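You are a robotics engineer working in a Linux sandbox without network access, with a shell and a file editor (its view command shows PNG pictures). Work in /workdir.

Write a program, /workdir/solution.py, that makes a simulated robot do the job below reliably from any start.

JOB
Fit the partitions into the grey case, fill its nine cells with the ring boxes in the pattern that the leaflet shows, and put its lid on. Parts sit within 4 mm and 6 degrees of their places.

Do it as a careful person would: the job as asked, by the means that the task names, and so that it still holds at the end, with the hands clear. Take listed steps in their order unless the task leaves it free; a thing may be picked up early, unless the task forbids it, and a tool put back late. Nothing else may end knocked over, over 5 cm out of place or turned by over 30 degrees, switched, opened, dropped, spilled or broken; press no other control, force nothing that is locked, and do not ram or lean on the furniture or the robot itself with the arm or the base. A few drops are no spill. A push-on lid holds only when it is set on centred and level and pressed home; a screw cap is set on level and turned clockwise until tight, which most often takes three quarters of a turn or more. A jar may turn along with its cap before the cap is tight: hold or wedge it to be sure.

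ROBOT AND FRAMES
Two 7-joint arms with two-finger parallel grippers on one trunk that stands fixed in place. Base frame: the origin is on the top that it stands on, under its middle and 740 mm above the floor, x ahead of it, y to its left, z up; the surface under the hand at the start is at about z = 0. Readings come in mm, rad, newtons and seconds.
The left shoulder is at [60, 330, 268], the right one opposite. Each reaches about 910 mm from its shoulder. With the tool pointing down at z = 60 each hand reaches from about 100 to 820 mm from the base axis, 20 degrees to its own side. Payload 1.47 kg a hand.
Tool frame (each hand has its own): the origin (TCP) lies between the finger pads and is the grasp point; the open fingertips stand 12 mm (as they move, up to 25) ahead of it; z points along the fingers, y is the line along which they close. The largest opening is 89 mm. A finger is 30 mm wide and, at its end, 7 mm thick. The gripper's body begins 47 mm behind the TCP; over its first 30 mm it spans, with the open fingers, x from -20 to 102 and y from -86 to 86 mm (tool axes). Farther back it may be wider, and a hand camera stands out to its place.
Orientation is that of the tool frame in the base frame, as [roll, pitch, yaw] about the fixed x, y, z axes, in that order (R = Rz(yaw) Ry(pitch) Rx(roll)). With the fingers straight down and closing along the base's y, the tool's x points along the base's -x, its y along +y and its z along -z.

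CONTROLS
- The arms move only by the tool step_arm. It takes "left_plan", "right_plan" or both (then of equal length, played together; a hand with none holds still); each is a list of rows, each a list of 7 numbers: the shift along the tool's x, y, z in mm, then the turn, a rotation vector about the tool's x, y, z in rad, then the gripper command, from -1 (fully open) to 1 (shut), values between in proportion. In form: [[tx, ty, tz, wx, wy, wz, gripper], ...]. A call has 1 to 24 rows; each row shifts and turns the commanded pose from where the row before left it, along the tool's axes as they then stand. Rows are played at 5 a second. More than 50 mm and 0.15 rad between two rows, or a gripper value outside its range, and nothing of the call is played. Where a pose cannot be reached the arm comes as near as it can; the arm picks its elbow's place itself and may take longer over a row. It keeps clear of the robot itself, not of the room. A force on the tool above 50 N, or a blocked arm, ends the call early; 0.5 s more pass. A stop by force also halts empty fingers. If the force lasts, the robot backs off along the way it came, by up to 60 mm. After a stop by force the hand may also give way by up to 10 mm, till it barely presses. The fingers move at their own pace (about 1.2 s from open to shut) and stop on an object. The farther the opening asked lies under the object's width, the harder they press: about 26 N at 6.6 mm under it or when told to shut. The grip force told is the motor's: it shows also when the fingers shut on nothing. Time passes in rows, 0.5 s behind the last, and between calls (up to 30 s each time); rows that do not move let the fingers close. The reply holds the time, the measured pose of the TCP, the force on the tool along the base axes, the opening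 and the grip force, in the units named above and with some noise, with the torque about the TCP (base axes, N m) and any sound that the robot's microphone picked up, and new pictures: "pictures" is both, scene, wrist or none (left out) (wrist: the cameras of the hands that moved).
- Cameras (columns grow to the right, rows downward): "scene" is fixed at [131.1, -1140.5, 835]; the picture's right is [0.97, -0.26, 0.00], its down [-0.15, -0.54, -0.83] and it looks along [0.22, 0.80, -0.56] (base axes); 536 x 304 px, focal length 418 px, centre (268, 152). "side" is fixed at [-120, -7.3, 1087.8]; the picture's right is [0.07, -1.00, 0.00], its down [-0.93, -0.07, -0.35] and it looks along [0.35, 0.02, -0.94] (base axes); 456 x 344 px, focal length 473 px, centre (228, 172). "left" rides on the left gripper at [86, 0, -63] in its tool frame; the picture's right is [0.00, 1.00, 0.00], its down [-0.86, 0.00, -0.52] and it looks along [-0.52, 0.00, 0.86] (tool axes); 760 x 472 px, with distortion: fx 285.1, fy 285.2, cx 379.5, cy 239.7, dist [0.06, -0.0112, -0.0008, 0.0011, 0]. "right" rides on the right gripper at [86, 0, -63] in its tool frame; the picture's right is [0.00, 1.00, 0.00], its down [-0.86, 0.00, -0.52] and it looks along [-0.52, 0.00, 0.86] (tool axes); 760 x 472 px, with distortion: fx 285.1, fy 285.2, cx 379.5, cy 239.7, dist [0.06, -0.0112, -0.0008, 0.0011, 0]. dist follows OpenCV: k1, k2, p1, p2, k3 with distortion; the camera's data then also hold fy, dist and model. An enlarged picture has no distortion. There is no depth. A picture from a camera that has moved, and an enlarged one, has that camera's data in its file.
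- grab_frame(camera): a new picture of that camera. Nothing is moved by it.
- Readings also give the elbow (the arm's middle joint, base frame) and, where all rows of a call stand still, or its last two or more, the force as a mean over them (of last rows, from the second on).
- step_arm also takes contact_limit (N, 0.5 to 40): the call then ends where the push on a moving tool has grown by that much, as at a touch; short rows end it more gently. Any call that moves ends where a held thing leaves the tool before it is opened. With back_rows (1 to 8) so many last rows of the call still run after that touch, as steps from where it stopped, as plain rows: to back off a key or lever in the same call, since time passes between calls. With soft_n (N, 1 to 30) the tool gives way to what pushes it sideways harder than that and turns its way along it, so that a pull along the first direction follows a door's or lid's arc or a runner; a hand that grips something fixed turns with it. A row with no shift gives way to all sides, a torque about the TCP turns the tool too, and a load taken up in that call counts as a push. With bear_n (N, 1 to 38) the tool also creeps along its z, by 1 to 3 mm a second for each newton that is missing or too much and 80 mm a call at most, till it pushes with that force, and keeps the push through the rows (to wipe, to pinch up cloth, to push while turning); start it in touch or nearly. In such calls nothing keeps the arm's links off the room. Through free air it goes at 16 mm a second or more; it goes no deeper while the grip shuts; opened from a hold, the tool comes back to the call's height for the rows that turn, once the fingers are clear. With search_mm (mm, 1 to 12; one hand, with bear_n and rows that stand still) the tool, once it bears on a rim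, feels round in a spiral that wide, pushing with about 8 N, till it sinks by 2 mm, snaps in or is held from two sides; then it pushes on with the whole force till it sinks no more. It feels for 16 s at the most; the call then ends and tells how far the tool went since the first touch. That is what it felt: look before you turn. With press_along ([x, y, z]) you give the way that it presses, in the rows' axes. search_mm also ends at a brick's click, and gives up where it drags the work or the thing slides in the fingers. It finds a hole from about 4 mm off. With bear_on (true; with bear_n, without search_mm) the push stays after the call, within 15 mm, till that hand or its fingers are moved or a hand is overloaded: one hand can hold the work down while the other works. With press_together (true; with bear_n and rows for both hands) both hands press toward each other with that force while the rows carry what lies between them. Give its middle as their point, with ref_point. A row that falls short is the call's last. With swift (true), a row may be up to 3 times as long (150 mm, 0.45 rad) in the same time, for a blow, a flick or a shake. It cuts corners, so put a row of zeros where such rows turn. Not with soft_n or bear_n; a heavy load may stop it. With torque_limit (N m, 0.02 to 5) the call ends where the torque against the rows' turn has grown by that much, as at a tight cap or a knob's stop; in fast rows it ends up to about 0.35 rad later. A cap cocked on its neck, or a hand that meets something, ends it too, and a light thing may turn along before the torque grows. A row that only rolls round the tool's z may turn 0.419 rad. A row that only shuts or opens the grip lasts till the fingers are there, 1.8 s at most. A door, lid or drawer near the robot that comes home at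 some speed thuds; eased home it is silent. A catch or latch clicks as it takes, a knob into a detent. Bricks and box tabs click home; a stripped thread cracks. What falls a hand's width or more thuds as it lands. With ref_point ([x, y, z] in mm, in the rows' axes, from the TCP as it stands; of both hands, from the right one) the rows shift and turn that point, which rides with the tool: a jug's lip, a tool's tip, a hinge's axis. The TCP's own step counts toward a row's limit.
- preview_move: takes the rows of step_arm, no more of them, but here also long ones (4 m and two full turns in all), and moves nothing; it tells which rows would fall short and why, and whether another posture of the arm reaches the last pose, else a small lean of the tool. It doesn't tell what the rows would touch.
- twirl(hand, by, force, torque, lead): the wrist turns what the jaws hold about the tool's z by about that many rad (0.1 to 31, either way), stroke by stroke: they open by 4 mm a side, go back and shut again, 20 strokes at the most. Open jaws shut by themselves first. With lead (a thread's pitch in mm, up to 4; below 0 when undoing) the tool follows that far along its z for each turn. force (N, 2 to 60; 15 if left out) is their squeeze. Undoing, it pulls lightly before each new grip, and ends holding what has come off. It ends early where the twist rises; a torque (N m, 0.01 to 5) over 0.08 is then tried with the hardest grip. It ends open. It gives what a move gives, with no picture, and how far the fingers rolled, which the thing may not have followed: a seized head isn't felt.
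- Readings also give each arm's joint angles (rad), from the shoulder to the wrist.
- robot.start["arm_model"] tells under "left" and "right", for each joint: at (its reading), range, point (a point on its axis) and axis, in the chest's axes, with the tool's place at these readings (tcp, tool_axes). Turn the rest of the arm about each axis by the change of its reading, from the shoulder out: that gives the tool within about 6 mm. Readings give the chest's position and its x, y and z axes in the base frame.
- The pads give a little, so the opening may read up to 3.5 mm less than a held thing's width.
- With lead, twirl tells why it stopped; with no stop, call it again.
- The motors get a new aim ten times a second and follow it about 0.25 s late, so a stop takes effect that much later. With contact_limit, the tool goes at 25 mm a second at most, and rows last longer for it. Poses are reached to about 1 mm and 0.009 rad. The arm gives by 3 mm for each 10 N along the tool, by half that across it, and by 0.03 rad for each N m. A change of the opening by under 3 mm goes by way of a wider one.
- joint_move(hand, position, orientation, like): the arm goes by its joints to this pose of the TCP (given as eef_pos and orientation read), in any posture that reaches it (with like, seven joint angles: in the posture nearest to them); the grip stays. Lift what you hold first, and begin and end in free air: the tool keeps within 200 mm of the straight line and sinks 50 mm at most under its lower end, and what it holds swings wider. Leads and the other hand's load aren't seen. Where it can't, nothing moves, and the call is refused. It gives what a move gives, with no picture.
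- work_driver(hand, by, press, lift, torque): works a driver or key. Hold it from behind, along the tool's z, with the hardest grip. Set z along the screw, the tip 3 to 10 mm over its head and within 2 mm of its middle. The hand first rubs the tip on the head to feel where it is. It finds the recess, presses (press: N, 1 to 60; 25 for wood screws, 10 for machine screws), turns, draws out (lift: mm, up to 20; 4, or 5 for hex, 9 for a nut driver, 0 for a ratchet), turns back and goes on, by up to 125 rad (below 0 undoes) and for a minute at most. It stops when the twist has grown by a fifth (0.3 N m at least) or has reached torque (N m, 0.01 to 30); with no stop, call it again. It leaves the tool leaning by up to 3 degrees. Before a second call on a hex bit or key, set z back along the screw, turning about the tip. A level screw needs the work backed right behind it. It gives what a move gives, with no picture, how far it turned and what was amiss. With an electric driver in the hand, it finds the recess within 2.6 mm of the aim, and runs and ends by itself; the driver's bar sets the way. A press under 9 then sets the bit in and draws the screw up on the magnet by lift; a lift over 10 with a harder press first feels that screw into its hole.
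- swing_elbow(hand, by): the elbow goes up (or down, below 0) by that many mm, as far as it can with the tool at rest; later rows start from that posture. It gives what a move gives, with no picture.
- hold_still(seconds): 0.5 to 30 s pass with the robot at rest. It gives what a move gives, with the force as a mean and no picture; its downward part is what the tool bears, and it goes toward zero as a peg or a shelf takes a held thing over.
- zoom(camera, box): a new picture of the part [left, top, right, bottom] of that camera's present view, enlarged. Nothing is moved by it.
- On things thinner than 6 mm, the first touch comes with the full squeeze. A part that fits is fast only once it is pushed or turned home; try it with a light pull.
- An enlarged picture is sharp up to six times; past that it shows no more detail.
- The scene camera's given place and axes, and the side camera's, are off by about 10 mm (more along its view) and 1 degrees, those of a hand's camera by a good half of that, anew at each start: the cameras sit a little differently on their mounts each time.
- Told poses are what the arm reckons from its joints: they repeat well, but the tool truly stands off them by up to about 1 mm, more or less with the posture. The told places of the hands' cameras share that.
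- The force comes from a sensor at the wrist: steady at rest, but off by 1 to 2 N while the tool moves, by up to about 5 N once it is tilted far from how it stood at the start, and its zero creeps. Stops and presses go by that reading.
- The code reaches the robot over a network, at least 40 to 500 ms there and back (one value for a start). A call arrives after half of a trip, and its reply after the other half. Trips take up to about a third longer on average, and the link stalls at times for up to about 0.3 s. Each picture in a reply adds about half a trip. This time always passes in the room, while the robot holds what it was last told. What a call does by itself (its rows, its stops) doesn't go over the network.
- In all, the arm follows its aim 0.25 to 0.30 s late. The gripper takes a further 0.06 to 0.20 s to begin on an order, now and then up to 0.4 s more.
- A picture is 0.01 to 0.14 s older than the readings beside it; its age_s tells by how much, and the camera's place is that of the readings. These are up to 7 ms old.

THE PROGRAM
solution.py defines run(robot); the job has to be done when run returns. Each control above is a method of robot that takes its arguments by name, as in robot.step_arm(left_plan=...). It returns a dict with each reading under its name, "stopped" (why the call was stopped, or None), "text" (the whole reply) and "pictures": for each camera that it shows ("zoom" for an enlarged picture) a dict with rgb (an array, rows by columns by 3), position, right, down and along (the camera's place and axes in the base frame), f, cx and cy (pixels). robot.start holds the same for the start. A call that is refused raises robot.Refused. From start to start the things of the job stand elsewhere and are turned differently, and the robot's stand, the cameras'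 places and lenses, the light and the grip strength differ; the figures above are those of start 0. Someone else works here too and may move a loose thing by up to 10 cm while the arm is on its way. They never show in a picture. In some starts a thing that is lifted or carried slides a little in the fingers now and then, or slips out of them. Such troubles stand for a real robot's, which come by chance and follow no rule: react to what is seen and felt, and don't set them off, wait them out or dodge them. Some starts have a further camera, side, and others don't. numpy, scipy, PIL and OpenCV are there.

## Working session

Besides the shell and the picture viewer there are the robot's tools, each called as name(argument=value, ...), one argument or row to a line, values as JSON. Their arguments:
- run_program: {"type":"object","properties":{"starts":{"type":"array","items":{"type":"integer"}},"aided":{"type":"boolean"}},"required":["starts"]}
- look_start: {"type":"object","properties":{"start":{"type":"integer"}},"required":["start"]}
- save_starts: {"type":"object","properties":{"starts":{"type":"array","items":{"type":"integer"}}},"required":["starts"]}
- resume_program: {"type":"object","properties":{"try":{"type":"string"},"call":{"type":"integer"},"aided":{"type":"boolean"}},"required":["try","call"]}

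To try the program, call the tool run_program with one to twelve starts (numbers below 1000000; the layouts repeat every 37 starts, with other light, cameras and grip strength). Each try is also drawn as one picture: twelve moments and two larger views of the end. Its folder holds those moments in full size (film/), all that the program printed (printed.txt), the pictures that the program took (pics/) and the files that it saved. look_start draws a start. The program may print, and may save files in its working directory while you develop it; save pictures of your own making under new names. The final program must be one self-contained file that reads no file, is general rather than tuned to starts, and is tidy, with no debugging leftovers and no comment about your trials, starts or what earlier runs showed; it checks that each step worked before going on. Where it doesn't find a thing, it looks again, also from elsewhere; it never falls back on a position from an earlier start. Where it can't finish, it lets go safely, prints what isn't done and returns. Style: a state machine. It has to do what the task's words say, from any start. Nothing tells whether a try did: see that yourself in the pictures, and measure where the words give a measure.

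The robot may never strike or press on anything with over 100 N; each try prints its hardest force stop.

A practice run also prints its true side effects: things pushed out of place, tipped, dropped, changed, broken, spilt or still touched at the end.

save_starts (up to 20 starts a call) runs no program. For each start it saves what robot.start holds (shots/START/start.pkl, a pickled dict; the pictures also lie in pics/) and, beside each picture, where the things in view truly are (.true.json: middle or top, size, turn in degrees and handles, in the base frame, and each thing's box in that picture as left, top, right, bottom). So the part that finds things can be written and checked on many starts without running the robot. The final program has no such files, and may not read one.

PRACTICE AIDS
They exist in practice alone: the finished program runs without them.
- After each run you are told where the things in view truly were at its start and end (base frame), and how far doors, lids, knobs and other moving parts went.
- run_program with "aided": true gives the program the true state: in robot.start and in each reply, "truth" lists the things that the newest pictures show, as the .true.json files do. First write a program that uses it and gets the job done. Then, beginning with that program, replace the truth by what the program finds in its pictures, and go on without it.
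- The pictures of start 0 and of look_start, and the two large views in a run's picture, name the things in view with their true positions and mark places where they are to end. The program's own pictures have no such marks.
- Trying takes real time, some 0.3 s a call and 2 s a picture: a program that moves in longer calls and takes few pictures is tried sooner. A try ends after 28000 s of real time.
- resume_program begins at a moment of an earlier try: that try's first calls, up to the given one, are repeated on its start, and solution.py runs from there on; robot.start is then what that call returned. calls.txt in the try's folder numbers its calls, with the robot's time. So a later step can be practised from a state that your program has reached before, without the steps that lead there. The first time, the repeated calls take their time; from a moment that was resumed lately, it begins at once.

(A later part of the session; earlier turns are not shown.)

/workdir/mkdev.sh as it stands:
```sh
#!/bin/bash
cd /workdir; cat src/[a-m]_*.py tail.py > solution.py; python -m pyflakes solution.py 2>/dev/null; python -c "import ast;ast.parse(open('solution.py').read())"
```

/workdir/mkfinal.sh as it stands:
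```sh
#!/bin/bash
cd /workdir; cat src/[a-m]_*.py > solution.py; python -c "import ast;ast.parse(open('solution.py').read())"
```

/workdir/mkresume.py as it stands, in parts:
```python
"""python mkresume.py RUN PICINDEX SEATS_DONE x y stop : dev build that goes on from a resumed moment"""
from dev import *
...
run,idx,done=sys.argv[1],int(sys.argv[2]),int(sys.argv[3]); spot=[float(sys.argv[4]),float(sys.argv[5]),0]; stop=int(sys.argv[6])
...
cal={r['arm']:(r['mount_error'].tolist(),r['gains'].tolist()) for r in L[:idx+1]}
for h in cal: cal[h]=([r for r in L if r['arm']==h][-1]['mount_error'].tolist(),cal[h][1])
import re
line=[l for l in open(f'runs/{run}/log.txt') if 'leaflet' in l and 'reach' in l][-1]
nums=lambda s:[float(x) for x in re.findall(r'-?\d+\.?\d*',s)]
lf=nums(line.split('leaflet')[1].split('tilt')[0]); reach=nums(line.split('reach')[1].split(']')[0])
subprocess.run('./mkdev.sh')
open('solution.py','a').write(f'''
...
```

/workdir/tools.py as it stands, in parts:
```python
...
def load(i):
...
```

```bash
cd /workdir && cat runs/052_start70/log.txt | cut -c1-260 | grep -v "ring box" | head -130
```

```text
[0s #0] choose
[0s #0] search
    pic 2 call 2 tool [ 280.1 -311.5  239.3]
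    saw 1, known 2
[119s #2] examine
    pic 3 call 4 tool [ 253.7 -233.8  204.3]
    pic 4 call 6 tool [ 259.9 -319.4  179.7]
    pic 5 call 8 tool [ 262.6 -321.7  179.7]
    saw 1, known 2
    saw 1, known 2
    saw 1, known 2
    saw 0, known 2
    sighting [ 261.8 -320.5    0. ] yaw 90.0 tilt 0.0
    last part long partition [ 271.8 -315.8   18.4] yaw 90.3 tilt 88.0 err [-1.2  0.2  1.4] yaw 0.3 [([392.0, -59.0, 14.0], 0), ([273.0, -316.0, 17.0], 90)]
    cpu 4.0
[133s #8] choose
    -> long partition at (-28, 0) in the case: left cost 7.9 from [ 271.8 -315.8   18.4] yaw 90.3 tilt 88.0 grasp [85.6 24.1  0.8] w 22.0 open 32.0 tilt 88
       onward right meeting [330.   0. 170.] yaw 0.0 tilt 0.0 grasp [-20.    0.   21.7] tilt 0
[133s #8] pinch_up
    #12 stopped step_arm: stopped in row 19 (left hand): the force on the tool changed by as much as was asked; the commanded pose now lies on the row's line, as far along as the tool got pos [ 271.4 -229.8   38.5] F [0.  0.8 0.4] w 32.1
[150s #12] grasp
[154s #14] carry
[159s #16] hand_over
    pic 6 call 19 tool [308.4   0.8 318.6]
[176s #24] carry
[178s #25] line_up
    pic 7 call 27 tool [335.6 -39.3  67.6]
    held: [339.6 -60.6  45.8] yaw -89.5 tilt 0.1 err [ 4.6 -1.6  0.8] yaw 0.5 vs expected [0.9 3.9 0. ] yaw 0.4 tilt 0.0
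    case ok False moved [0. 0.] 0.00 err [-1.4 -0.4] 0.02
[180s #27] set_partition
    #29 stopped step_arm: stopped in row 8 (right hand): the force on the tool changed by as much as was asked; the commanded pose now lies on the row's line, as far along as the tool got pos [331.7 -39.1  62. ] F [ 0.1  1.3 -0.1] w 2.7
    #30 stopped step_arm: stopped in row 6 (right hand): the force on the tool changed by as much as was asked; the commanded pose now lies on the row's line, as far along as the tool got pos [332.9 -36.5  55.4] F [ 0.1 -0.8  3. ] w 3.3
    lowered: gap 19.4 F [ 0.1 -0.8  3. ] T [19.  2.  0.]
[186s #30] try_again
[187s #31] line_up
    pic 8 call 33 tool [330.4 -37.9  66.4]
    held: [334.  -59.1  44.8] yaw -90.2 tilt 0.6 err [ 4.  -1.1  0.8] yaw 0.8 vs expected [-0.2 -0.1  0. ] yaw -0.2 tilt 0.0
    case ok False moved [0. 0.] 0.00 err [-1.4  0.6] 0.02
[188s #33] set_partition
    #35 stopped step_arm: stopped in row 7 (right hand): the force on the tool changed by as much as was asked; the commanded pose now lies on the row's line, as far along as the tool got pos [330.9 -37.   59. ] F [0.  0.  0.5] w 3.3
    #36 stopped step_arm: stopped in row 4 (right hand): the force on the tool changed by as much as was asked; the commanded pose now lies on the row's line, as far along as the tool got pos [332.2 -38.5  57.4] F [ 0.  -0.4  1.1] w 2.7
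    lowered: gap 21.9 F [ 0.  -0.4  1.1] T [4. 2. 0.]
[193s #36] try_again
[194s #37] line_up
    pic 9 call 39 tool [331.  -39.8  67.7]
    held: [334.8 -60.7  45.7] yaw -89.9 tilt 0.5 err [ 3.8 -0.7  0.7] yaw 0.1 vs expected [-0.   0.1 -0. ] yaw 0.2 tilt 0.0
    case ok False moved [0. 0.] 0.00 err [-1.4 -0.4] 0.02
[195s #39] set_partition
    #41 stopped step_arm: stopped in row 11 (right hand): the force on the tool changed by as much as was asked; the commanded pose now lies on the row's line, as far along as the tool got pos [331.6 -42.8  62.4] F [-0.2  1.9  1.7] w 2.7
    #42 stopped step_arm: stopped in row 4 (right hand): the force on the tool changed by as much as was asked; the commanded pose now lies on the row's line, as far along as the tool got pos [331.7 -41.7  57.6] F [0.3 0.9 0.8] w 2.7
    lowered: gap 21.4 F [0.3 0.9 0.8] T [-9.  0.  1.]
[201s #42] try_again
[202s #43] line_up
    pic 10 call 45 tool [331.4 -38.2  67.6]
    held: [335.2 -59.2  45.6] yaw -89.9 tilt 0.6 err [ 4.2 -1.2  0.6] yaw 0.1 vs expected [0.1 0.  0. ] yaw 0.0 tilt 0.0
    case ok False moved [0. 0.] 0.00 err [-1.4  0.6] 0.02
[203s #45] set_partition
    #47 stopped step_arm: stopped in row 7 (right hand): the force on the tool changed by as much as was asked; the commanded pose now lies on the row's line, as far along as the tool got pos [332.1 -37.3  60.6] F [ 0.  -1.3  2.5] w 3.3
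    #48 stopped step_arm: stopped in row 4 (right hand): the force on the tool changed by as much as was asked; the commanded pose now lies on the row's line, as far along as the tool got pos [331.2 -38.6  57.2] F [0.3 0.6 0.5] w 3.3
    lowered: gap 21.7 F [0.3 0.6 0.5] T [-1.  3. -1.]
[209s #48] try_again
try_again: the long partition does not go into its place
[209s #48] recover
    #49 stopped step_arm: stopped in row 4 (right hand): the force on the tool changed by as much as was asked; the commanded pose now lies on the row's line, as far along as the tool got pos [331.5 -38.6  56. ] F [0.1 0.3 0.6] w 3.3
    lowered: gap 20.2 F [0.1 0.3 0.6] T [ 0.  1. -1.]
[213s #51] choose
    in_place False: [-0.4  0.2 20.2] yaw 0.1 tilt 0.1
    -> long partition at (-28, 0) in the case: right cost 1.0 from [335.4 -59.8  34.2] yaw -89.9 tilt 0.1 grasp [-20.    0.   21.7] w 3 open 14.0 tilt 0
[213s #51] approach
    pic 11 call 55 tool [336.  -39.7 131.1]
    measure long partition: [334.  -59.2  34.2] yaw -91.0 tilt 0.1 err [ 4.  -0.2  9.2] yaw -0.0
    saw 1, known 3
[215s #55] reach
[219s #56] grasp
[223s #58] carry
[224s #59] line_up
    pic 12 call 61 tool [335.9 -40.2  66.9]
    held: [339.4 -60.7  45.3] yaw -90.0 tilt 0.1 err [ 3.4 -0.7  8.3] yaw 0.0 vs expected [0.8 3.4 0. ] yaw -0.1 tilt 0.0
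    case ok False moved [0. 0.] 0.00 err [-1.4  0.6] 0.02
[226s #61] set_partition
    #62 stopped step_arm: stopped in row 6 (right hand): the force on the tool changed by as much as was asked; the commanded pose now lies on the row's line, as far along as the tool got pos [332.7 -39.1  63.9] F [2.  1.3 0.2] w 3.3
[228s #62] try_again
[229s #63] line_up
    pic 13 call 65 tool [332.1 -38.7  68.7]
    held: [335.6 -59.5  47.3] yaw -89.9 tilt 0.5 err [ 3.6 -0.5  8.3] yaw 0.1 vs expected [0.2 0.2 0. ] yaw 0.3 tilt 0.0
    case ok False moved [0. 0.] 0.00 err [-0.4  0.6] 0.02
[230s #65] set_partition
    #66 stopped step_arm: stopped in row 6 (right hand): the force on the tool changed by as much as was asked; the commanded pose now lies on the row's line, as far along as the tool got pos [332.3 -38.2  65. ] F [ 0.3 -0.5  1.4] w 2.7
[232s #66] try_again
[233s #67] line_up
    pic 14 call 69 tool [331.  -39.1  67.6]
    held: [334.5 -60.3  45.8] yaw -89.8 tilt 0.5 err [ 4.5 -0.3  6.8] yaw 0.2 vs expected [0.7 0.2 0. ] yaw 0.3 tilt 0.0
    case ok False moved [0. 0.] 0.00 err [-0.4  0.6] 0.02
[234s #69] set_partition
    #70 stopped step_arm: stopped in row 4 (right hand): the force on the tool changed by as much as was asked; the commanded pose now lies on the row's line, as far along as the tool got pos [331.2 -38.3  68.1] F [ 0.  -0.1  0.9] w 2.7
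[236s #70] try_again
try_again: the long partition does not go into its place
[236s #70] recover
    #71 stopped step_arm: stopped in row 6 (right hand): the force on the tool changed by as much as was asked; the commanded pose now lies on the row's line, as far along as the tool got pos [331.5 -38.9  63.1] F [ 0.1  0.3 -0.5] w 2.7
    lowered: gap 7.5 F [ 0.1  0.3 -0.5] T [-4.  2.  0.]
[240s #73] choose
    in_place False: [-1.2  1.1 27.7] yaw -1.2 tilt 0.6
    -> long partition at (-28, 0) in the case: right cost 1.0 from [334.5 -60.6  41.7] yaw -91.2 tilt 0.6 grasp [-20.    0.   21.7] w 3 open 14.0 tilt 0
[240s #73] approach
    pic 15 call 77 tool [335.1 -40.5 138.3]
    measure long partition: [333.8 -59.3  41.7] yaw -91.6 tilt 0.6 err [ 3.8  0.7 16.7] yaw 0.4
    saw 1, known 3
[243s #77] reach
[247s #78] grasp
grasp: the long partition is not between the fingers
[248s #79] recover
[251s #81] choose
    -> long partition at (-28, 0) in the case: right cost 1.0 from [333.8 -59.3  41.7] yaw -91.6 tilt 0.6 grasp [-20.    0.   21.7] w 3 open 14.0 tilt 0
[251s #81] finish
END t 253 calls 82 pics 14 cpu 9 
```

View /workdir/runs/052_start70/film.png

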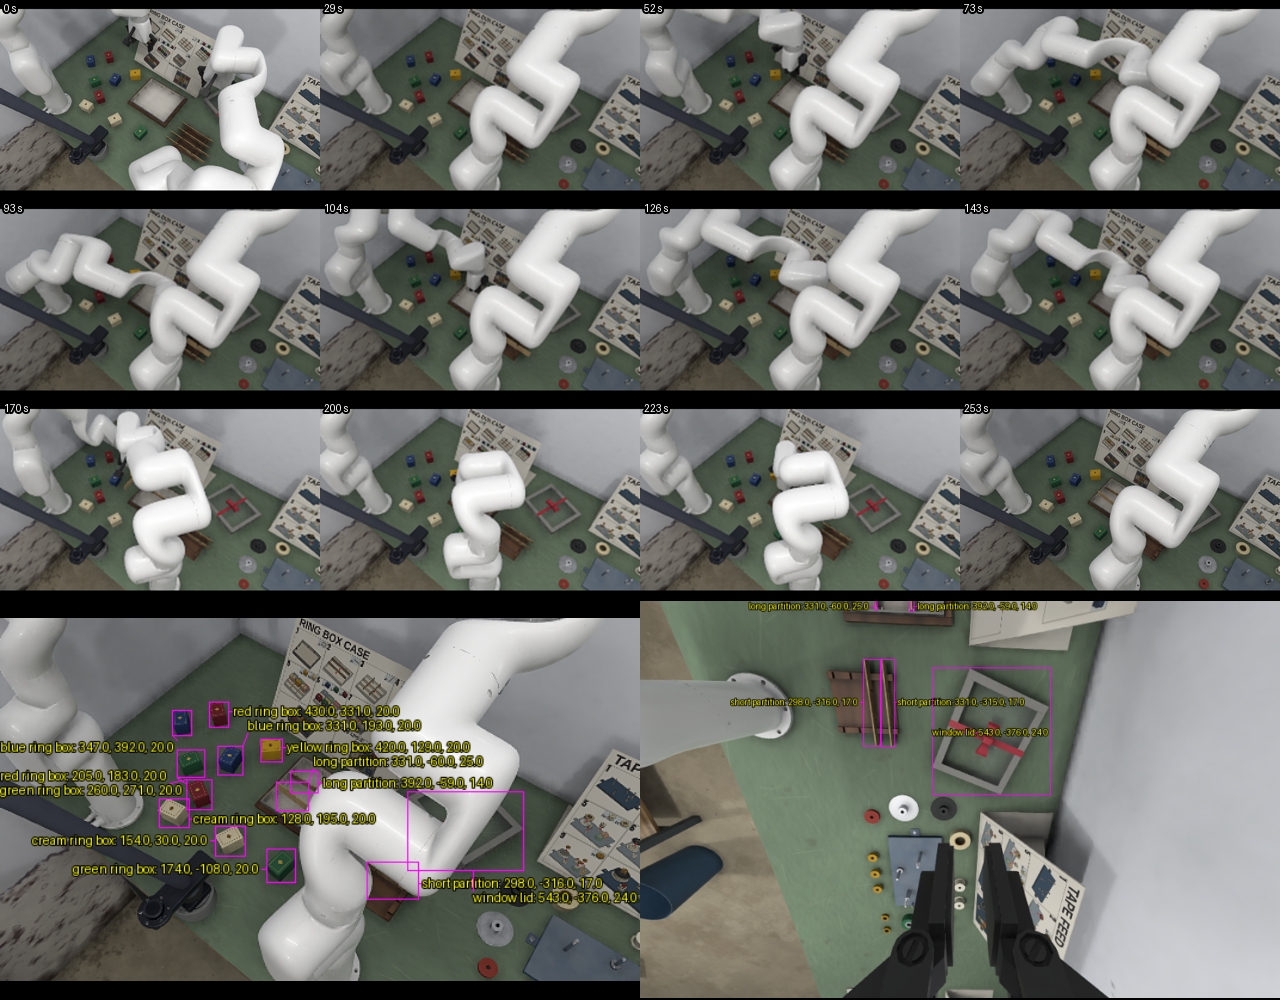

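```bash
cd /workdir && grep -v "ring box" runs/050_start70/log.txt | cut -c1-220 | head -50; cat tail.py | sed -n 1,140p
```

```text
[0s #0] find_case
    case [357.5 -62.1   0. ] yaw 0.3 tilt 0.0 leaflet [498.9   5.4   0. ] yaw -2.0 tilt 0.0 reach [716.8 515.9] [('right', False, array([0., 0., 0., 0., 0., 0.])), ('left', False, array([0., 0., 0., 0., 0., 0.]))]
[0s #0] calibrate
    pic 0 call 3 tool [ 340.5 -146.7  260.1]
    pic 1 call 5 tool [340.5  24.6 260.3]
    pic 2 call 7 tool [358.  -70.6 234.7]
    pic 3 call 9 tool [357.9 -54.2 235.1]
    saw 6, known 6
      lid [ 542.6 -378.1   14. ] err [-0.4 -2.1  0. ] yaw 0.2
      long partition [ 228.1 -315.4   17. ] err [-0.9 -0.4  0. ] yaw -0.1
      long partition [ 262.  -316.2   17. ] err [-1.  -1.2  0. ] yaw -0.1
      short partition [ 296.  -315.8   17. ] err [-1.  -0.8  0. ] yaw -0.1
      short partition [ 330.  -315.9   17. ] err [-1.  -0.9  0. ] yaw -0.1
    saw 5, known 9
      lid [ 542.7 -377.2   14. ] err [-0.3 -1.2  0. ] yaw 0.2
    saw 4, known 12
    saw 3, known 12
      lid [ 542.9 -379.7   14. ] err [-0.1 -3.7  0. ] yaw 0.3
    pic 4 call 12 tool [ 347.9 -146.4  259.6]
    pic 5 call 14 tool [347.8  22.9 260.2]
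    pic 6 call 16 tool [364.4 -68.6 235.2]
    pic 7 call 18 tool [363.4 -53.7 235.3]
    saw 5, known 12
      lid [ 541.9 -377.4   14. ] err [-1.1 -1.4  0. ] yaw 0.3
      long partition [ 261.7 -315.4   17. ] err [-1.3 -0.4  0. ] yaw -0.0
      short partition [ 295.6 -315.3   17. ] err [-1.4 -0.3  0. ] yaw -0.1
      short partition [ 329.6 -315.3   17. ] err [-1.4 -0.3  0. ] yaw -0.0
    saw 4, known 12
      lid [ 541.7 -377.1   14. ] err [-1.3 -1.1  0. ] yaw 0.1
    saw 3, known 12
    saw 3, known 12
      lid [ 543.3 -380.5   14. ] err [ 0.3 -4.5  0. ] yaw 0.3
    case [363.9 -60.3   0. ] yaw -0.0 tilt 0.0 leaflet [503.6   3.6   0. ] yaw -2.0 tilt 0.0 reach [740.6 533.7] [('left', True, array([0.2, 3.7, 6.6, 0.1, 0.1, 0.4])), ('right', True, array([-2.9, -2.9,  1.3, -0.5, -0.4
    cpu 18.2
[41s #18] read_leaflet
[41s #18] choose
    -> long partition at (28, 0) in the case: left cost 1.9 from [ 261.7 -315.4   17. ] yaw -90.0 tilt 0.0 grasp [20.  -0.  21.7] w 3 open 14.0 tilt 0
[41s #18] approach
    pic 8 call 22 tool [ 261.3 -335.   113.1]
    measure long partition: [ 261.7 -315.9   17. ] yaw -90.0 tilt 0.0 err [-1.3 -0.9  0. ] yaw -0.0
    saw 0, known 12
[56s #22] reach
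[60s #23] grasp
    STAGED fall of long partition 0.18032338202142356 [ 261.9 -336.   111.3]
staged_carry: staged
[70s #29] recover
[70s #29] choose
[70s #29] search
    pic 9 call 31 tool [ 266.7 -303.7  240.6]
    saw 1, known 11


# ================================================================ DEV TAIL
import pickle, time, traceback
np.set_printoptions(precision=1, suppress=True, linewidth=200)
LOG = []
STOP_AFTER = 99


class Spy:
    def __init__(self, robot):
        self.robot, self.start, self.Refused = robot, robot.start, robot.Refused
        self.truth, self.t, self.calls, self.pics = robot.start.get("truth"), 0.0, 0, 0
        self.job = self.seen = None
        if "left" not in (robot.start.get("pictures") or {}) or "right" not in robot.start["pictures"]:
            self.start = dict(robot.start, pictures={h: robot.grab_frame(camera=h)["pictures"][h] for h in ("left", "right")})
            LOG.extend([None, None])

    def __getattr__(self, name):
        def call(**kw):
            try:
                r = getattr(self.robot, name)(**kw)
            except self.Refused as e:
                self.calls += 1
                print(f"    #{self.calls} REFUSED {name} {kw.get('hand')} {np.array(kw.get('position', []))} {str(e)[:300]}")
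                raise
            self.calls += 1
            self.t = r.get("t", self.t)
            if r.get("truth") and name == "grab_frame":
                self.truth = r["truth"]
                if self.job and self.job.now == "inspect":
                    self.seen = self.truth
            if name in ("joint_move", "step_arm") and self.job and self.job.table.case is not None:
                h = kw.get("hand") or ("left" if "left_plan" in kw else "right")
                arm = next(a for a in self.job.arms if a.name == h)
                q = np.array(r[h + "_joint angles"])
                links, tool = all_balls(arm.chain, q, hull_balls(arm.width))
                wall = block_gap(np.concatenate([links[:, 6:], tool], 1), self.job.table.walls())[0]
                stand = block_gap(links[:, 6:], self.job.table.leaflet_blocks())[0]
                dev = np.linalg.norm((links - arm_balls(arm.chain, kw["like"])[0])[0, :, :3], axis=1).max() if name == "joint_move" else 0
                if wall < 26 or stand < 18 or dev > 20:
                    print(f"    #{self.calls} CLOSE {name} {h} wall {wall:.0f} leaflet {stand:.0f} deviation {dev:.0f} q {np.array2string(q, precision=2)}",
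                          f"from {np.array2string(arm.joints, precision=2)} like {np.array2string(np.array(kw.get('like', [])), precision=2)} reach {self.job.table.reach}")
            if "leant" in r.get("text", "") or "sound" in r.get("text", "").lower() or "thud" in r.get("text", ""):
                print(f"    #{self.calls} NOTE", [l for l in r["text"].split(chr(10)) if "leant" in l or "sound" in l.lower() or "thud" in l])
            if name == "preview_move" and "no clear" in r["text"]:
                print(f"    #{self.calls} NOTE preview", r["text"][:200])
            if name == "step_arm" and "out of reach" in r.get("text", ""):
                print(f"    #{self.calls} NOTE", [l for l in r["text"].split(chr(10)) if "out of reach" in l])
            if r.get("stopped"):
                h = kw.get("hand") or ("left" if "left_plan" in kw else "right")
                print(f"    #{self.calls} stopped {name}: {r['stopped']} pos {np.array(r[h + '_eef_pos'])} F {np.array(r[h + '_contact_force'])} w {r[h + '_grip_width']}")
            return r
        return call


def true_of(spy, part, place):
    name = {"box": f"{part.colour} ring box", "lid": "window lid"}.get(part.kind, f"{part.kind} partition")
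    c = [x for x in spy.truth or [] if x["name"].startswith(name)]
    if not c or place is None:
        return "no truth" if place is not None else "NONE"
    x = min(c, key=lambda x: np.linalg.norm(np.array(x["centre"]) - place[:3, 3]))
    d = place[:3, 3] - np.array(x["centre"]) + UP * 10 * (part.kind == "lid")
    return f"err {d} yaw {math.degrees(wrap(yaw_of(place) - math.radians(x['yaw']), math.pi)):.1f}"


def show(p):
    return "None" if p is None else f"{p[:3, 3]} yaw {math.degrees(yaw_of(p)):.1f} tilt {math.degrees(tilt_of(p)):.1f}"


class DevJob(Job):
    def look(self, arm=None):
        view = super().look(arm)
        arm = view.arm
        self.robot.pics += 1
        LOG.append(dict(arm=arm.name, tool=view.tool, width=view.width, mount=arm.mount, mount_error=arm.mount_error.copy(),
                        known=[(p.kind, p.colour, p.pose) for p in self.table.parts], leaflet=self.table.leaflet, fence=self.table.fence,
                        seat=self.seat and (self.seat.kind, self.seat.colour), gains=arm.gains, truth=self.robot.truth, state=self.now, call=self.robot.calls, held=self.held, case=self.table.case,
                        part=self.transfer and (self.transfer.part.kind, self.transfer.part.colour, self.transfer.part.pose), told=view.told,
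                        focal=view.focal, centre=view.centre, dist=view.dist))
        print(f"    pic {len(LOG) - 1} call {self.robot.calls} tool {view.tool[:3, 3]}")
        return view

    def measure(self, view, part, *a):
        place = super().measure(view, part, *a)
        print(f"    measure {part}: {show(place)} {true_of(self.robot, part, place)}")
        return place

    def measure_held(self, view):
        place = super().measure_held(view)
        moved = None if place is None else (inverse(view.tool @ self.held) @ place)
        print(f"    held: {show(place)} {true_of(self.robot, self.transfer.part, place)} vs expected {show(moved)}")
        return place

    def note_case(self, view, *a):
        before = self.table.case
        old = view.arm.case
        super().note_case(view, *a)
        ok = view.arm.case is not old
        c = [x for x in self.robot.truth or [] if x["name"] == "trade case"]
        print(f"    case ok {ok} moved {self.table.case[:2, 3] - before[:2, 3]} {math.degrees(yaw_of(self.table.case) - yaw_of(before)):.2f}",
              f"err {self.table.case[:2, 3] - c[0]['centre'][:2]} {math.degrees(wrap(yaw_of(self.table.case) - math.radians(c[0]['yaw'] + 90), math.pi)):.2f}" if c else "")
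        return ok

    def note_parts(self, view, *a):
        seen = super().note_parts(view, *a)
        bad = [f"{p} {p.pose[:3, 3]} {true_of(self.robot, p, p.pose)}" for p in seen]
        print(f"    saw {len(seen)}, known {len(self.table.parts)}" + ("\n      " + "\n      ".join(bad) if self.now in ("calibrate", "search") and bad else ""))
        return seen

    def lower(self, *a, **k):
        gap = super().lower(*a, **k)
        print(f"    lowered: gap {gap:.1f} F {self.arm.reading('contact_force')} T {self.arm.reading('wrist_torque') * 100}")
        return gap

    def in_place(self, seat, place):
        ok = super().in_place(seat, place)
        print(f"    in_place {ok}: {show(inverse(self.table.case @ seat.local) @ turned_like(place, self.table.case @ seat.local))}")
        return ok


def logged(name):
    plain = getattr(Job, name)

    @functools.wraps(plain)
    def state(self):
        self.now, t0 = name, time.process_time()
        print(f"[{self.robot.t:.0f}s #{self.robot.calls}] {name}")
        if name == "choose" and sum(seat.part is not None for seat in self.table.seats) >= STOP_AFTER:
            return None
        try:
            return plain(self)
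        except Exception as e:
            if not isinstance(e, (Trouble, self.robot.Refused)):
                print("CRASH", traceback.format_exc())
            raise
        finally:
            if name == "choose" and self.transfer:
                t = self.transfer
                print(f"    -> {self.seat}: {t.arm.name} cost {t.cost:.1f} from {show(t.part.pose)} grasp {t.grasp.local[:3, 3]} w {t.grasp.width} open {t.grasp.opening} tilt {180 - math.degrees(tilt_of(t.grasp.local)):.0f}")
```

```bash
cd /workdir && grep -n "leaflet.*reach" runs/050_start70/log.txt | tail -1; grep -n "array(\[" tail.py | head; sed -n 140,175p tail.py; python - <<'E'
import pickle
L=pickle.load(open('runs/050_start70/log2.pkl','rb'))
print([ (r['arm'],r['mount_error'].round(3).tolist()) for r in L if r['arm']=='right'][-1])
E
```

```text
53:    case [363.9 -60.3   0. ] yaw -0.0 tilt 0.0 leaflet [503.6   3.6   0. ] yaw -2.0 tilt 0.0 reach [740.6 533.7] [('left', True, array([0.2, 3.7, 6.6, 0.1, 0.1, 0.4])), ('right', True, array([-2.9, -2.9,  1.3, -0.5, -0.4,  0.2]))]
                print(f"    -> {self.seat}: {t.arm.name} cost {t.cost:.1f} from {show(t.part.pose)} grasp {t.grasp.local[:3, 3]} w {t.grasp.width} open {t.grasp.opening} tilt {180 - math.degrees(tilt_of(t.grasp.local)):.0f}")
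            if name == "choose" and self.transfer and self.transfer.onward:
                t = self.transfer.onward
                print(f"       onward {t.arm.name} meeting {show(self.transfer.goal)} grasp {t.grasp.local[:3, 3]} tilt {180 - math.degrees(tilt_of(t.grasp.local)):.0f}")
            if name == "choose" and self.transfer and self.transfer.aside:
                t = self.transfer
                print(f"       aside {show(t.goal)} tool tilt at pick {180 - math.degrees(tilt_of(t.part.pose @ t.grasp.local)):.0f} at drop {180 - math.degrees(tilt_of(t.goal @ t.grasp.local)):.0f}")
            if name == "examine":
                print("    sighting", show(self.sighting[1]))
            if name == "examine":
                p = self.table.parts[-1]
                print(f"    last part {p} {show(p.pose)} {true_of(self.robot, p, p.pose)}", [(x["centre"], x["tilt"]) for x in self.robot.truth or [] if x["name"].startswith(str(p))])
            if name in ("find_case", "calibrate"):
                print(f"    case {show(self.table.case)} leaflet {show(self.table.leaflet)} reach {self.table.reach}", [(a.name, a.calibrated, a.mount_error * (1, 1, 1, 57, 57, 57)) for a in self.arms])
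            if time.process_time() - t0 > 3:
                print(f"    cpu {time.process_time() - t0:.1f}")
    return state


for _name in ("find_case calibrate search choose inspect approach reach grasp carry line_up set_partition set_box set_lid "
              "try_again release verify recover finish examine pinch_up hand_over set_aside clear_lid reconsider read_leaflet drag").split():
    setattr(DevJob, _name, logged(_name))


def run(robot):
    import contextlib, io, re
    spy, buf = Spy(robot), io.StringIO()
    with contextlib.redirect_stdout(buf):
        try:
            spy.job = DevJob(spy)
            spy.job.run()
        except Exception:
            print(traceback.format_exc())
        worst = ""
        if spy.seen:
            case = spy.job.table.case
('right', [0.0, 0.0, 0.0, 0.0, 0.0, 0.0])
```

```bash
cd /workdir && python - <<'E'
s=open('mkresume.py').read()
s=s.replace("subprocess.run('./mkdev.sh')","""for h in cal:
    if not any(cal[h][0]):
        e=nums(line.split(f"('{h}', True, array(")[1].split(')')[0])
        cal[h]=([a/b for a,b in zip(e,(1,1,1,57,57,57))],cal[h][1])
subprocess.run('./mkdev.sh')""")
open('mkresume.py','w').write(s)
E
python mkresume.py 050_start70 15 1 273 -316 2; grep -n "error, gains" solution.py | cut -c1-400; grep -n "pic \|STAGED\|examine\|choose" runs/050_start72/log.txt | sed -n 1,200p | tail -90 | head -60
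```

```text
2587:        error, gains = {'right': ([-2.9, -2.9, 1.3, -0.008771929824561403, -0.007017543859649123, 0.0035087719298245615], [0.9841791391372681, 1.0, 1.0568186044692993]), 'left': ([0.21263724381034305, 3.7427654458835913, 6.558513786747749, 0.0024121647357376297, 0.0013332634247672135, 0.007013848556237406], [1.008455514907837, 1.0, 1.0144058465957642])}[arm.name]
89:    pic 10 call 34 tool [ 273.5 -326.9  185.4]
90:    pic 11 call 36 tool [ 195.5 -178.   205.4]
91:    pic 12 call 39 tool [ 202.6 -260.9  179.7]
92:    pic 13 call 42 tool [ 200.9 -264.9  180. ]
101:[92s #42] choose
104:    pic 14 call 46 tool [ 211.7 -243.9  114.9]
111:    pic 15 call 52 tool [341.7  10.2  67.2]
120:    pic 16 call 59 tool [281.9  10.9  96.1]
123:[125s #59] choose
126:    pic 17 call 63 tool [ 179.  -230.6  115.9]
131:    STAGED fall of long partition 0.2058430593734249 [ 177.7 -229.5  113. ]
134:[145s #70] choose
136:    pic 18 call 72 tool [ 197.2 -255.9  240.9]
138:[146s #72] examine
139:    pic 19 call 74 tool [ 253.1 -332.4  185.4]
140:    pic 20 call 78 tool [ 174.3 -182.8  205.4]
141:    pic 21 call 83 tool [ 181.1 -219.5  160.4]
142:    pic 22 call 85 tool [ 207.5 -194.3  208.7]
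151:[168s #85] choose
158:    pic 23 call 96 tool [309.9   0.3 319.3]
161:    pic 24 call 104 tool [285.6   9.7  67.1]
170:    pic 25 call 111 tool [347.1   8.2  96. ]
173:[229s #111] choose
176:    pic 26 call 117 tool [ 279.6 -266.8  113.4]
181:    STAGED fall of short partition 0 [ 279.2 -268.7  112. ]
184:[251s #125] choose
186:    pic 27 call 127 tool [ 267.5 -263.8  239.9]
190:[254s #127] examine
191:    pic 28 call 129 tool [ 303.9 -180.3  205.6]
192:    pic 29 call 131 tool [ 310.5 -262.9  180. ]
193:    pic 30 call 133 tool [ 309.3 -267.   179.9]
201:[265s #133] choose
208:[287s #140] choose
215:[304s #147] choose
216:    STAGED no plan
217:    STAGED no plan
220:    pic 31 call 149 tool [ 297.8 -264.4  240.4]
225:[307s #149] examine
226:    pic 32 call 151 tool [ 303.5 -180.5  205.2]
227:    pic 33 call 153 tool [ 310.5 -264.2  180.4]
228:    pic 34 call 155 tool [ 309.8 -268.   180. ]
236:[318s #155] choose
238:    pic 35 call 157 tool [ 200.9 -264.   240.5]
242:[324s #157] examine
243:    pic 36 call 159 tool [ 302.5 -181.4  205.9]
244:    pic 37 call 161 tool [ 309.6 -264.3  180.3]
245:    pic 38 call 163 tool [ 308.8 -268.5  180.6]
253:[338s #163] choose
256:    pic 39 call 165 tool [ 321.8 -264.3  240.3]
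260:[344s #165] examine
261:    pic 40 call 167 tool [ 301.6 -181.1  205.7]
262:    pic 41 call 169 tool [ 308.6 -264.8  180.4]
263:    pic 42 call 171 tool [ 307.1 -268.4  180.2]
271:[358s #171] choose
273:    pic 43 call 173 tool [ 211.2 -263.9  240.3]
277:[364s #173] examine
278:    pic 44 call 175 tool [ 303.4 -180.8  205.5]
279:    pic 45 call 177 tool [ 309.6 -263.8  180.2]
280:    pic 46 call 179 tool [ 308.8 -267.7  179.7]
288:[377s #179] choose
```

resume_program(
  try="050_start70",
  call=54,
  aided=true,
)

```text
start 70: the program ran to its end; ended at 200 s after 40 calls; force stops 0; side effects: none; picture: runs/053_start70/film.png
truly, at the start (base frame, mm): long partition middle [229.0, -315.0, 17.0], turned -90.0 degrees; short partition middle [297.0, -315.0, 17.0], turned -90.0 degrees; long partition middle [263.0, -315.0, 17.0], turned -90.0 degrees; short partition middle [331.0, -315.0, 17.0], turned -90.0 degrees; red ring box middle [430.0, 331.0, 20.0], turned 54.0 degrees; green ring box middle [260.0, 271.0, 20.0], turned 156.0 degrees; blue ring box middle [331.0, 193.0, 20.0], turned -167.0 degrees; cream ring box middle [128.0, 195.0, 20.0], turned 99.0 degrees; yellow ring box middle [420.0, 129.0, 20.0], turned -47.0 degrees; cream ring box middle [154.0, 30.0, 20.0], turned -22.0 degrees; blue ring box middle [347.0, 392.0, 20.0], turned 48.0 degrees; green ring box middle [174.0, -108.0, 20.0], turned -4.0 degrees; red ring box middle [205.0, 183.0, 20.0], turned -117.0 degrees; window lid middle [543.0, -376.0, 24.0], turned -112.0 degrees; case leaflet middle [599.0, 3.0, 133.0], turned -92.0 degrees; trade case middle [365.0, -60.0, 13.0], turned -90.0 degrees
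truly, at the end (base frame, mm): long partition middle [392.0, -60.0, 14.0], turned -90.0 degrees; short partition middle [297.0, -315.0, 22.0], turned -89.0 degrees; long partition middle [337.0, -61.0, 14.0], turned 89.0 degrees; short partition middle [331.0, -315.0, 17.0], turned -90.0 degrees; red ring box middle [430.0, 331.0, 20.0], turned 54.0 degrees; green ring box middle [260.0, 271.0, 20.0], turned 156.0 degrees; blue ring box middle [331.0, 193.0, 20.0], turned -167.0 degrees; cream ring box middle [128.0, 195.0, 20.0], turned 99.0 degrees; yellow ring box middle [420.0, 129.0, 20.0], turned -47.0 degrees; cream ring box middle [154.0, 30.0, 20.0], turned -22.0 degrees; blue ring box middle [347.0, 392.0, 20.0], turned 48.0 degrees; green ring box middle [174.0, -108.0, 20.0], turned -4.0 degrees; red ring box middle [205.0, 183.0, 20.0], turned -117.0 degrees; window lid middle [543.0, -376.0, 24.0], turned -112.0 degrees; trade case middle [365.0, -60.0, 13.0], turned -90.0 degrees; case leaflet middle [599.0, 3.0, 133.0], turned -92.0 degrees
Not done: short partition at (0, 34) in the case; short partition at (0, -34) in the case; blue ring box at (56, 68) in the case; green ring box at (5
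END t 200 calls 38 pics 7 cpu 7
```

```bash
cd /workdir && python mkresume.py 050_start72 26 2 309 -266 4
```

```text
(no output)
```

resume_program(
  try="050_start72",
  call=125,
  aided=true,
)

```text
start 72: the program ran to its end; ended at 413 s after 77 calls; force stops 0; side effects: none; picture: runs/054_start72/film.png
truly, at the start (base frame, mm): long partition middle [179.0, -265.0, 17.0], turned -90.0 degrees; short partition middle [247.0, -265.0, 17.0], turned -90.0 degrees; long partition middle [213.0, -265.0, 17.0], turned -90.0 degrees; short partition middle [281.0, -265.0, 17.0], turned -90.0 degrees; red ring box middle [367.0, 225.0, 20.0], turned -72.0 degrees; green ring box middle [265.0, 232.0, 20.0], turned -108.0 degrees; blue ring box middle [216.0, 148.0, 20.0], turned -137.0 degrees; cream ring box middle [430.0, 152.0, 20.0], turned -180.0 degrees; yellow ring box middle [206.0, 372.0, 20.0], turned 176.0 degrees; cream ring box middle [437.0, 40.0, 20.0], turned -88.0 degrees; blue ring box middle [110.0, 104.0, 20.0], turned -47.0 degrees; green ring box middle [130.0, 0.0, 20.0], turned -22.0 degrees; red ring box middle [42.0, 197.0, 20.0], turned 121.0 degrees; window lid middle [532.0, -319.0, 24.0], turned -125.0 degrees; case leaflet middle [574.0, 70.0, 133.0], turned -90.0 degrees; trade case middle [315.0, -10.0, 13.0], turned -90.0 degrees
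truly, at the end (base frame, mm): long partition middle [286.0, -9.0, 14.0], turned 90.0 degrees; short partition middle [314.0, -43.0, 14.0], turned 0.0 degrees; long partition middle [342.0, -9.0, 14.0], turned -90.0 degrees; short partition middle [315.0, 25.0, 14.0], turned 180.0 degrees; red ring box middle [367.0, 225.0, 20.0], turned -72.0 degrees; green ring box middle [265.0, 232.0, 20.0], turned -108.0 degrees; blue ring box middle [216.0, 148.0, 20.0], turned -137.0 degrees; cream ring box middle [430.0, 152.0, 20.0], turned -180.0 degrees; yellow ring box middle [206.0, 372.0, 20.0], turned 176.0 degrees; cream ring box middle [437.0, 40.0, 20.0], turned -88.0 degrees; blue ring box middle [110.0, 104.0, 20.0], turned -47.0 degrees; green ring box middle [130.0, 0.0, 20.0], turned -22.0 degrees; red ring box middle [42.0, 197.0, 20.0], turned 121.0 degrees; window lid middle [532.0, -319.0, 24.0], turned -125.0 degrees; trade case middle [315.0, -9.0, 13.0], turned -90.0 degrees; case leaflet middle [574.0, 70.0, 133.0], turned -90.0 degrees
pinch_up: the fingers did not get down beside the short partition
pinch_up: the fingers did not get down beside the short partition
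Not done: blue ring box at (56, 68) in the case; green ring box at (56, 0) in the case; red ring box at (56, -68) in the case; cream ring box at (0, 6
END t 413 calls 75 pics 14 cpu 14
```

```bash
cd /workdir && cat runs/054_start72/log.txt | cut -c1-230 | grep -v "ring box\|saw " | head -70; ./mkfinal.sh; wc -l solution.py; cp -r src tmp/src_v23
```

```text
[0s #0] choose
[0s #0] search
    pic 2 call 2 tool [ 296.5 -271.6  240.8]
[255s #2] examine
    pic 3 call 4 tool [ 302.2 -182.4  205.1]
    pic 4 call 6 tool [ 311.1 -264.9  180.3]
    pic 5 call 8 tool [ 308.2 -267.2  180.3]
    sighting [ 310.3 -266.5    0. ] yaw 90.0 tilt 0.0
    last part short partition [ 308.7 -265.9    2.2] yaw 91.0 tilt 90.5 err [-0.3  0.1  0.2] yaw -0.0 [([247.0, -265.0, 17.0], 0), ([309.0, -266.0, 2.0], 90)]
    cpu 3.1
[265s #8] choose
[265s #8] search
    pic 6 call 10 tool [ 202.2 -259.4  240.5]
[271s #10] examine
    pic 7 call 12 tool [ 234.6 -180.8  205.5]
    pic 8 call 14 tool [ 243.3 -263.7  180.3]
    pic 9 call 16 tool [ 240.4 -264.6  180.6]
    sighting [ 242.7 -264.7    0. ] yaw 90.0 tilt 0.0
    last part short partition [ 246.5 -264.2   17.9] yaw 90.0 tilt 0.4 err [-0.5  0.8  0.9] yaw 0.0 [([247.0, -265.0, 17.0], 0), ([309.0, -266.0, 2.0], 90)]
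    cpu 3.1
[284s #16] choose
    -> short partition at (0, 34) in the case: right cost 9.6 from [ 308.7 -265.9    2.2] yaw 91.0 tilt 90.5 grasp [67.5 24.4 -0.2] w 22.0 open 32.0 tilt 90
       onward left meeting [330.   0. 170.] yaw -139.9 tilt 0.0 grasp [-7.4  0.  24.6] tilt 14
[284s #16] pinch_up
    #22 stopped step_arm: stopped in row 8 (right hand): the force on the tool changed by as much as was asked; the commanded pose now lies on the row's line, as far along as the tool got pos [ 307.9 -198.2   39.8] F [-0.1  0.   0
pinch_up: the fingers did not get down beside the short partition
[304s #22] recover
[306s #23] choose
    -> short partition at (0, 34) in the case: left cost 9.8 from [ 308.7 -265.9    2.2] yaw 91.0 tilt 90.5 grasp [-67.5  24.4  -0.2] w 22.0 open 32.0 tilt 90
       onward right meeting [330.   0. 170.] yaw -40.1 tilt 0.0 grasp [ 7.4 -0.  24.6] tilt 14
[306s #23] pinch_up
    #29 stopped step_arm: stopped in row 9 (left hand): the force on the tool changed by as much as was asked; the commanded pose now lies on the row's line, as far along as the tool got pos [ 310.2 -332.8   40. ] F [0.4 0.5 1.1] 
pinch_up: the fingers did not get down beside the short partition
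[322s #29] recover
[324s #30] choose
    -> short partition at (0, 34) in the case: left cost 9.9 from [ 308.7 -265.9    2.2] yaw 91.0 tilt 90.5 grasp [78.5 24.4 -0.2] w 22.0 open 32.0 tilt 90
       onward right meeting [330.   0. 170.] yaw 0.0 tilt 0.0 grasp [-3.   0.  21.7] tilt 0
[324s #30] pinch_up
    #34 stopped step_arm: stopped in row 18 (left hand): the force on the tool changed by as much as was asked; the commanded pose now lies on the row's line, as far along as the tool got pos [ 307.9 -187.4   25. ] F [0.4 0.4 0.6]
[335s #34] grasp
[340s #36] carry
[345s #38] hand_over
    pic 10 call 41 tool [326.1   0.4 319. ]
[362s #46] carry
[364s #47] line_up
    pic 11 call 49 tool [311.5  23.6  67.4]
    held: [314.1  23.4  45.7] yaw 0.0 tilt 0.2 err [-0.9 -0.6  0.7] yaw 0.0 vs expected [-0.7 -0.2  0. ] yaw 0.0 tilt 0.0
    case ok True moved [-1.9  0. ] 0.01 err [-0.8 -1.6] -0.14
[365s #49] set_partition
    #51 stopped step_arm: stopped in row 14 (right hand): the force on the tool changed by as much as was asked; the commanded pose now lies on the row's line, as far along as the tool got pos [316.   23.6  60.4] F [-0.8  0.   0.1
    #52 stopped step_arm: stopped in row 11 (right hand): the force on the tool changed by as much as was asked; the commanded pose now lies on the row's line, as far along as the tool got pos [313.5  23.8  36.3] F [-0.2 -0.3  0.7
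    lowered: gap 0.6 F [-0.2 -0.3  0.7] T [-1. -1.  3.]
[374s #52] release
[377s #54] verify
    pic 12 call 56 tool [312.2 -35.6  96.2]
    case ok True moved [1.5 0.1] -0.02 err [-1.3 -1.4] -0.16
    in_place True: [-0.   0.3  0.9] yaw 0.1 tilt 1.0
[378s #56] choose
    -> short partition at (0, -34) in the case: left cost 2.4 from [ 246.5 -264.2   17.9] yaw 90.0 tilt 0.4 grasp [-3.   0.  21.7] w 3 open 14.0 tilt 0
[378s #56] approach
    pic 13 call 62 tool [ 247.4 -266.7  115.2]
    measure short partition: [ 246.6 -265.1   17.9] yaw 89.9 tilt 0.4 err [-0.4 -0.1  0.9] yaw -0.1
[387s #62] reach
[391s #63] grasp
[396s #65] carry
[398s #66] line_up
    pic 14 call 68 tool [317.  -43.3  69.4]
    held: [315.2 -44.1  46.7] yaw 179.6 tilt 0.2 err [ 0.2 -0.1  0.7] yaw -0.4 vs expected [-0.8  0.8  0. ] yaw -0.2 tilt 0.0
    case ok True moved [0.8 0.9] 0.14 err [-0.4 -0.5] -0.02
[400s #68] set_partition
2393 solution.py
```

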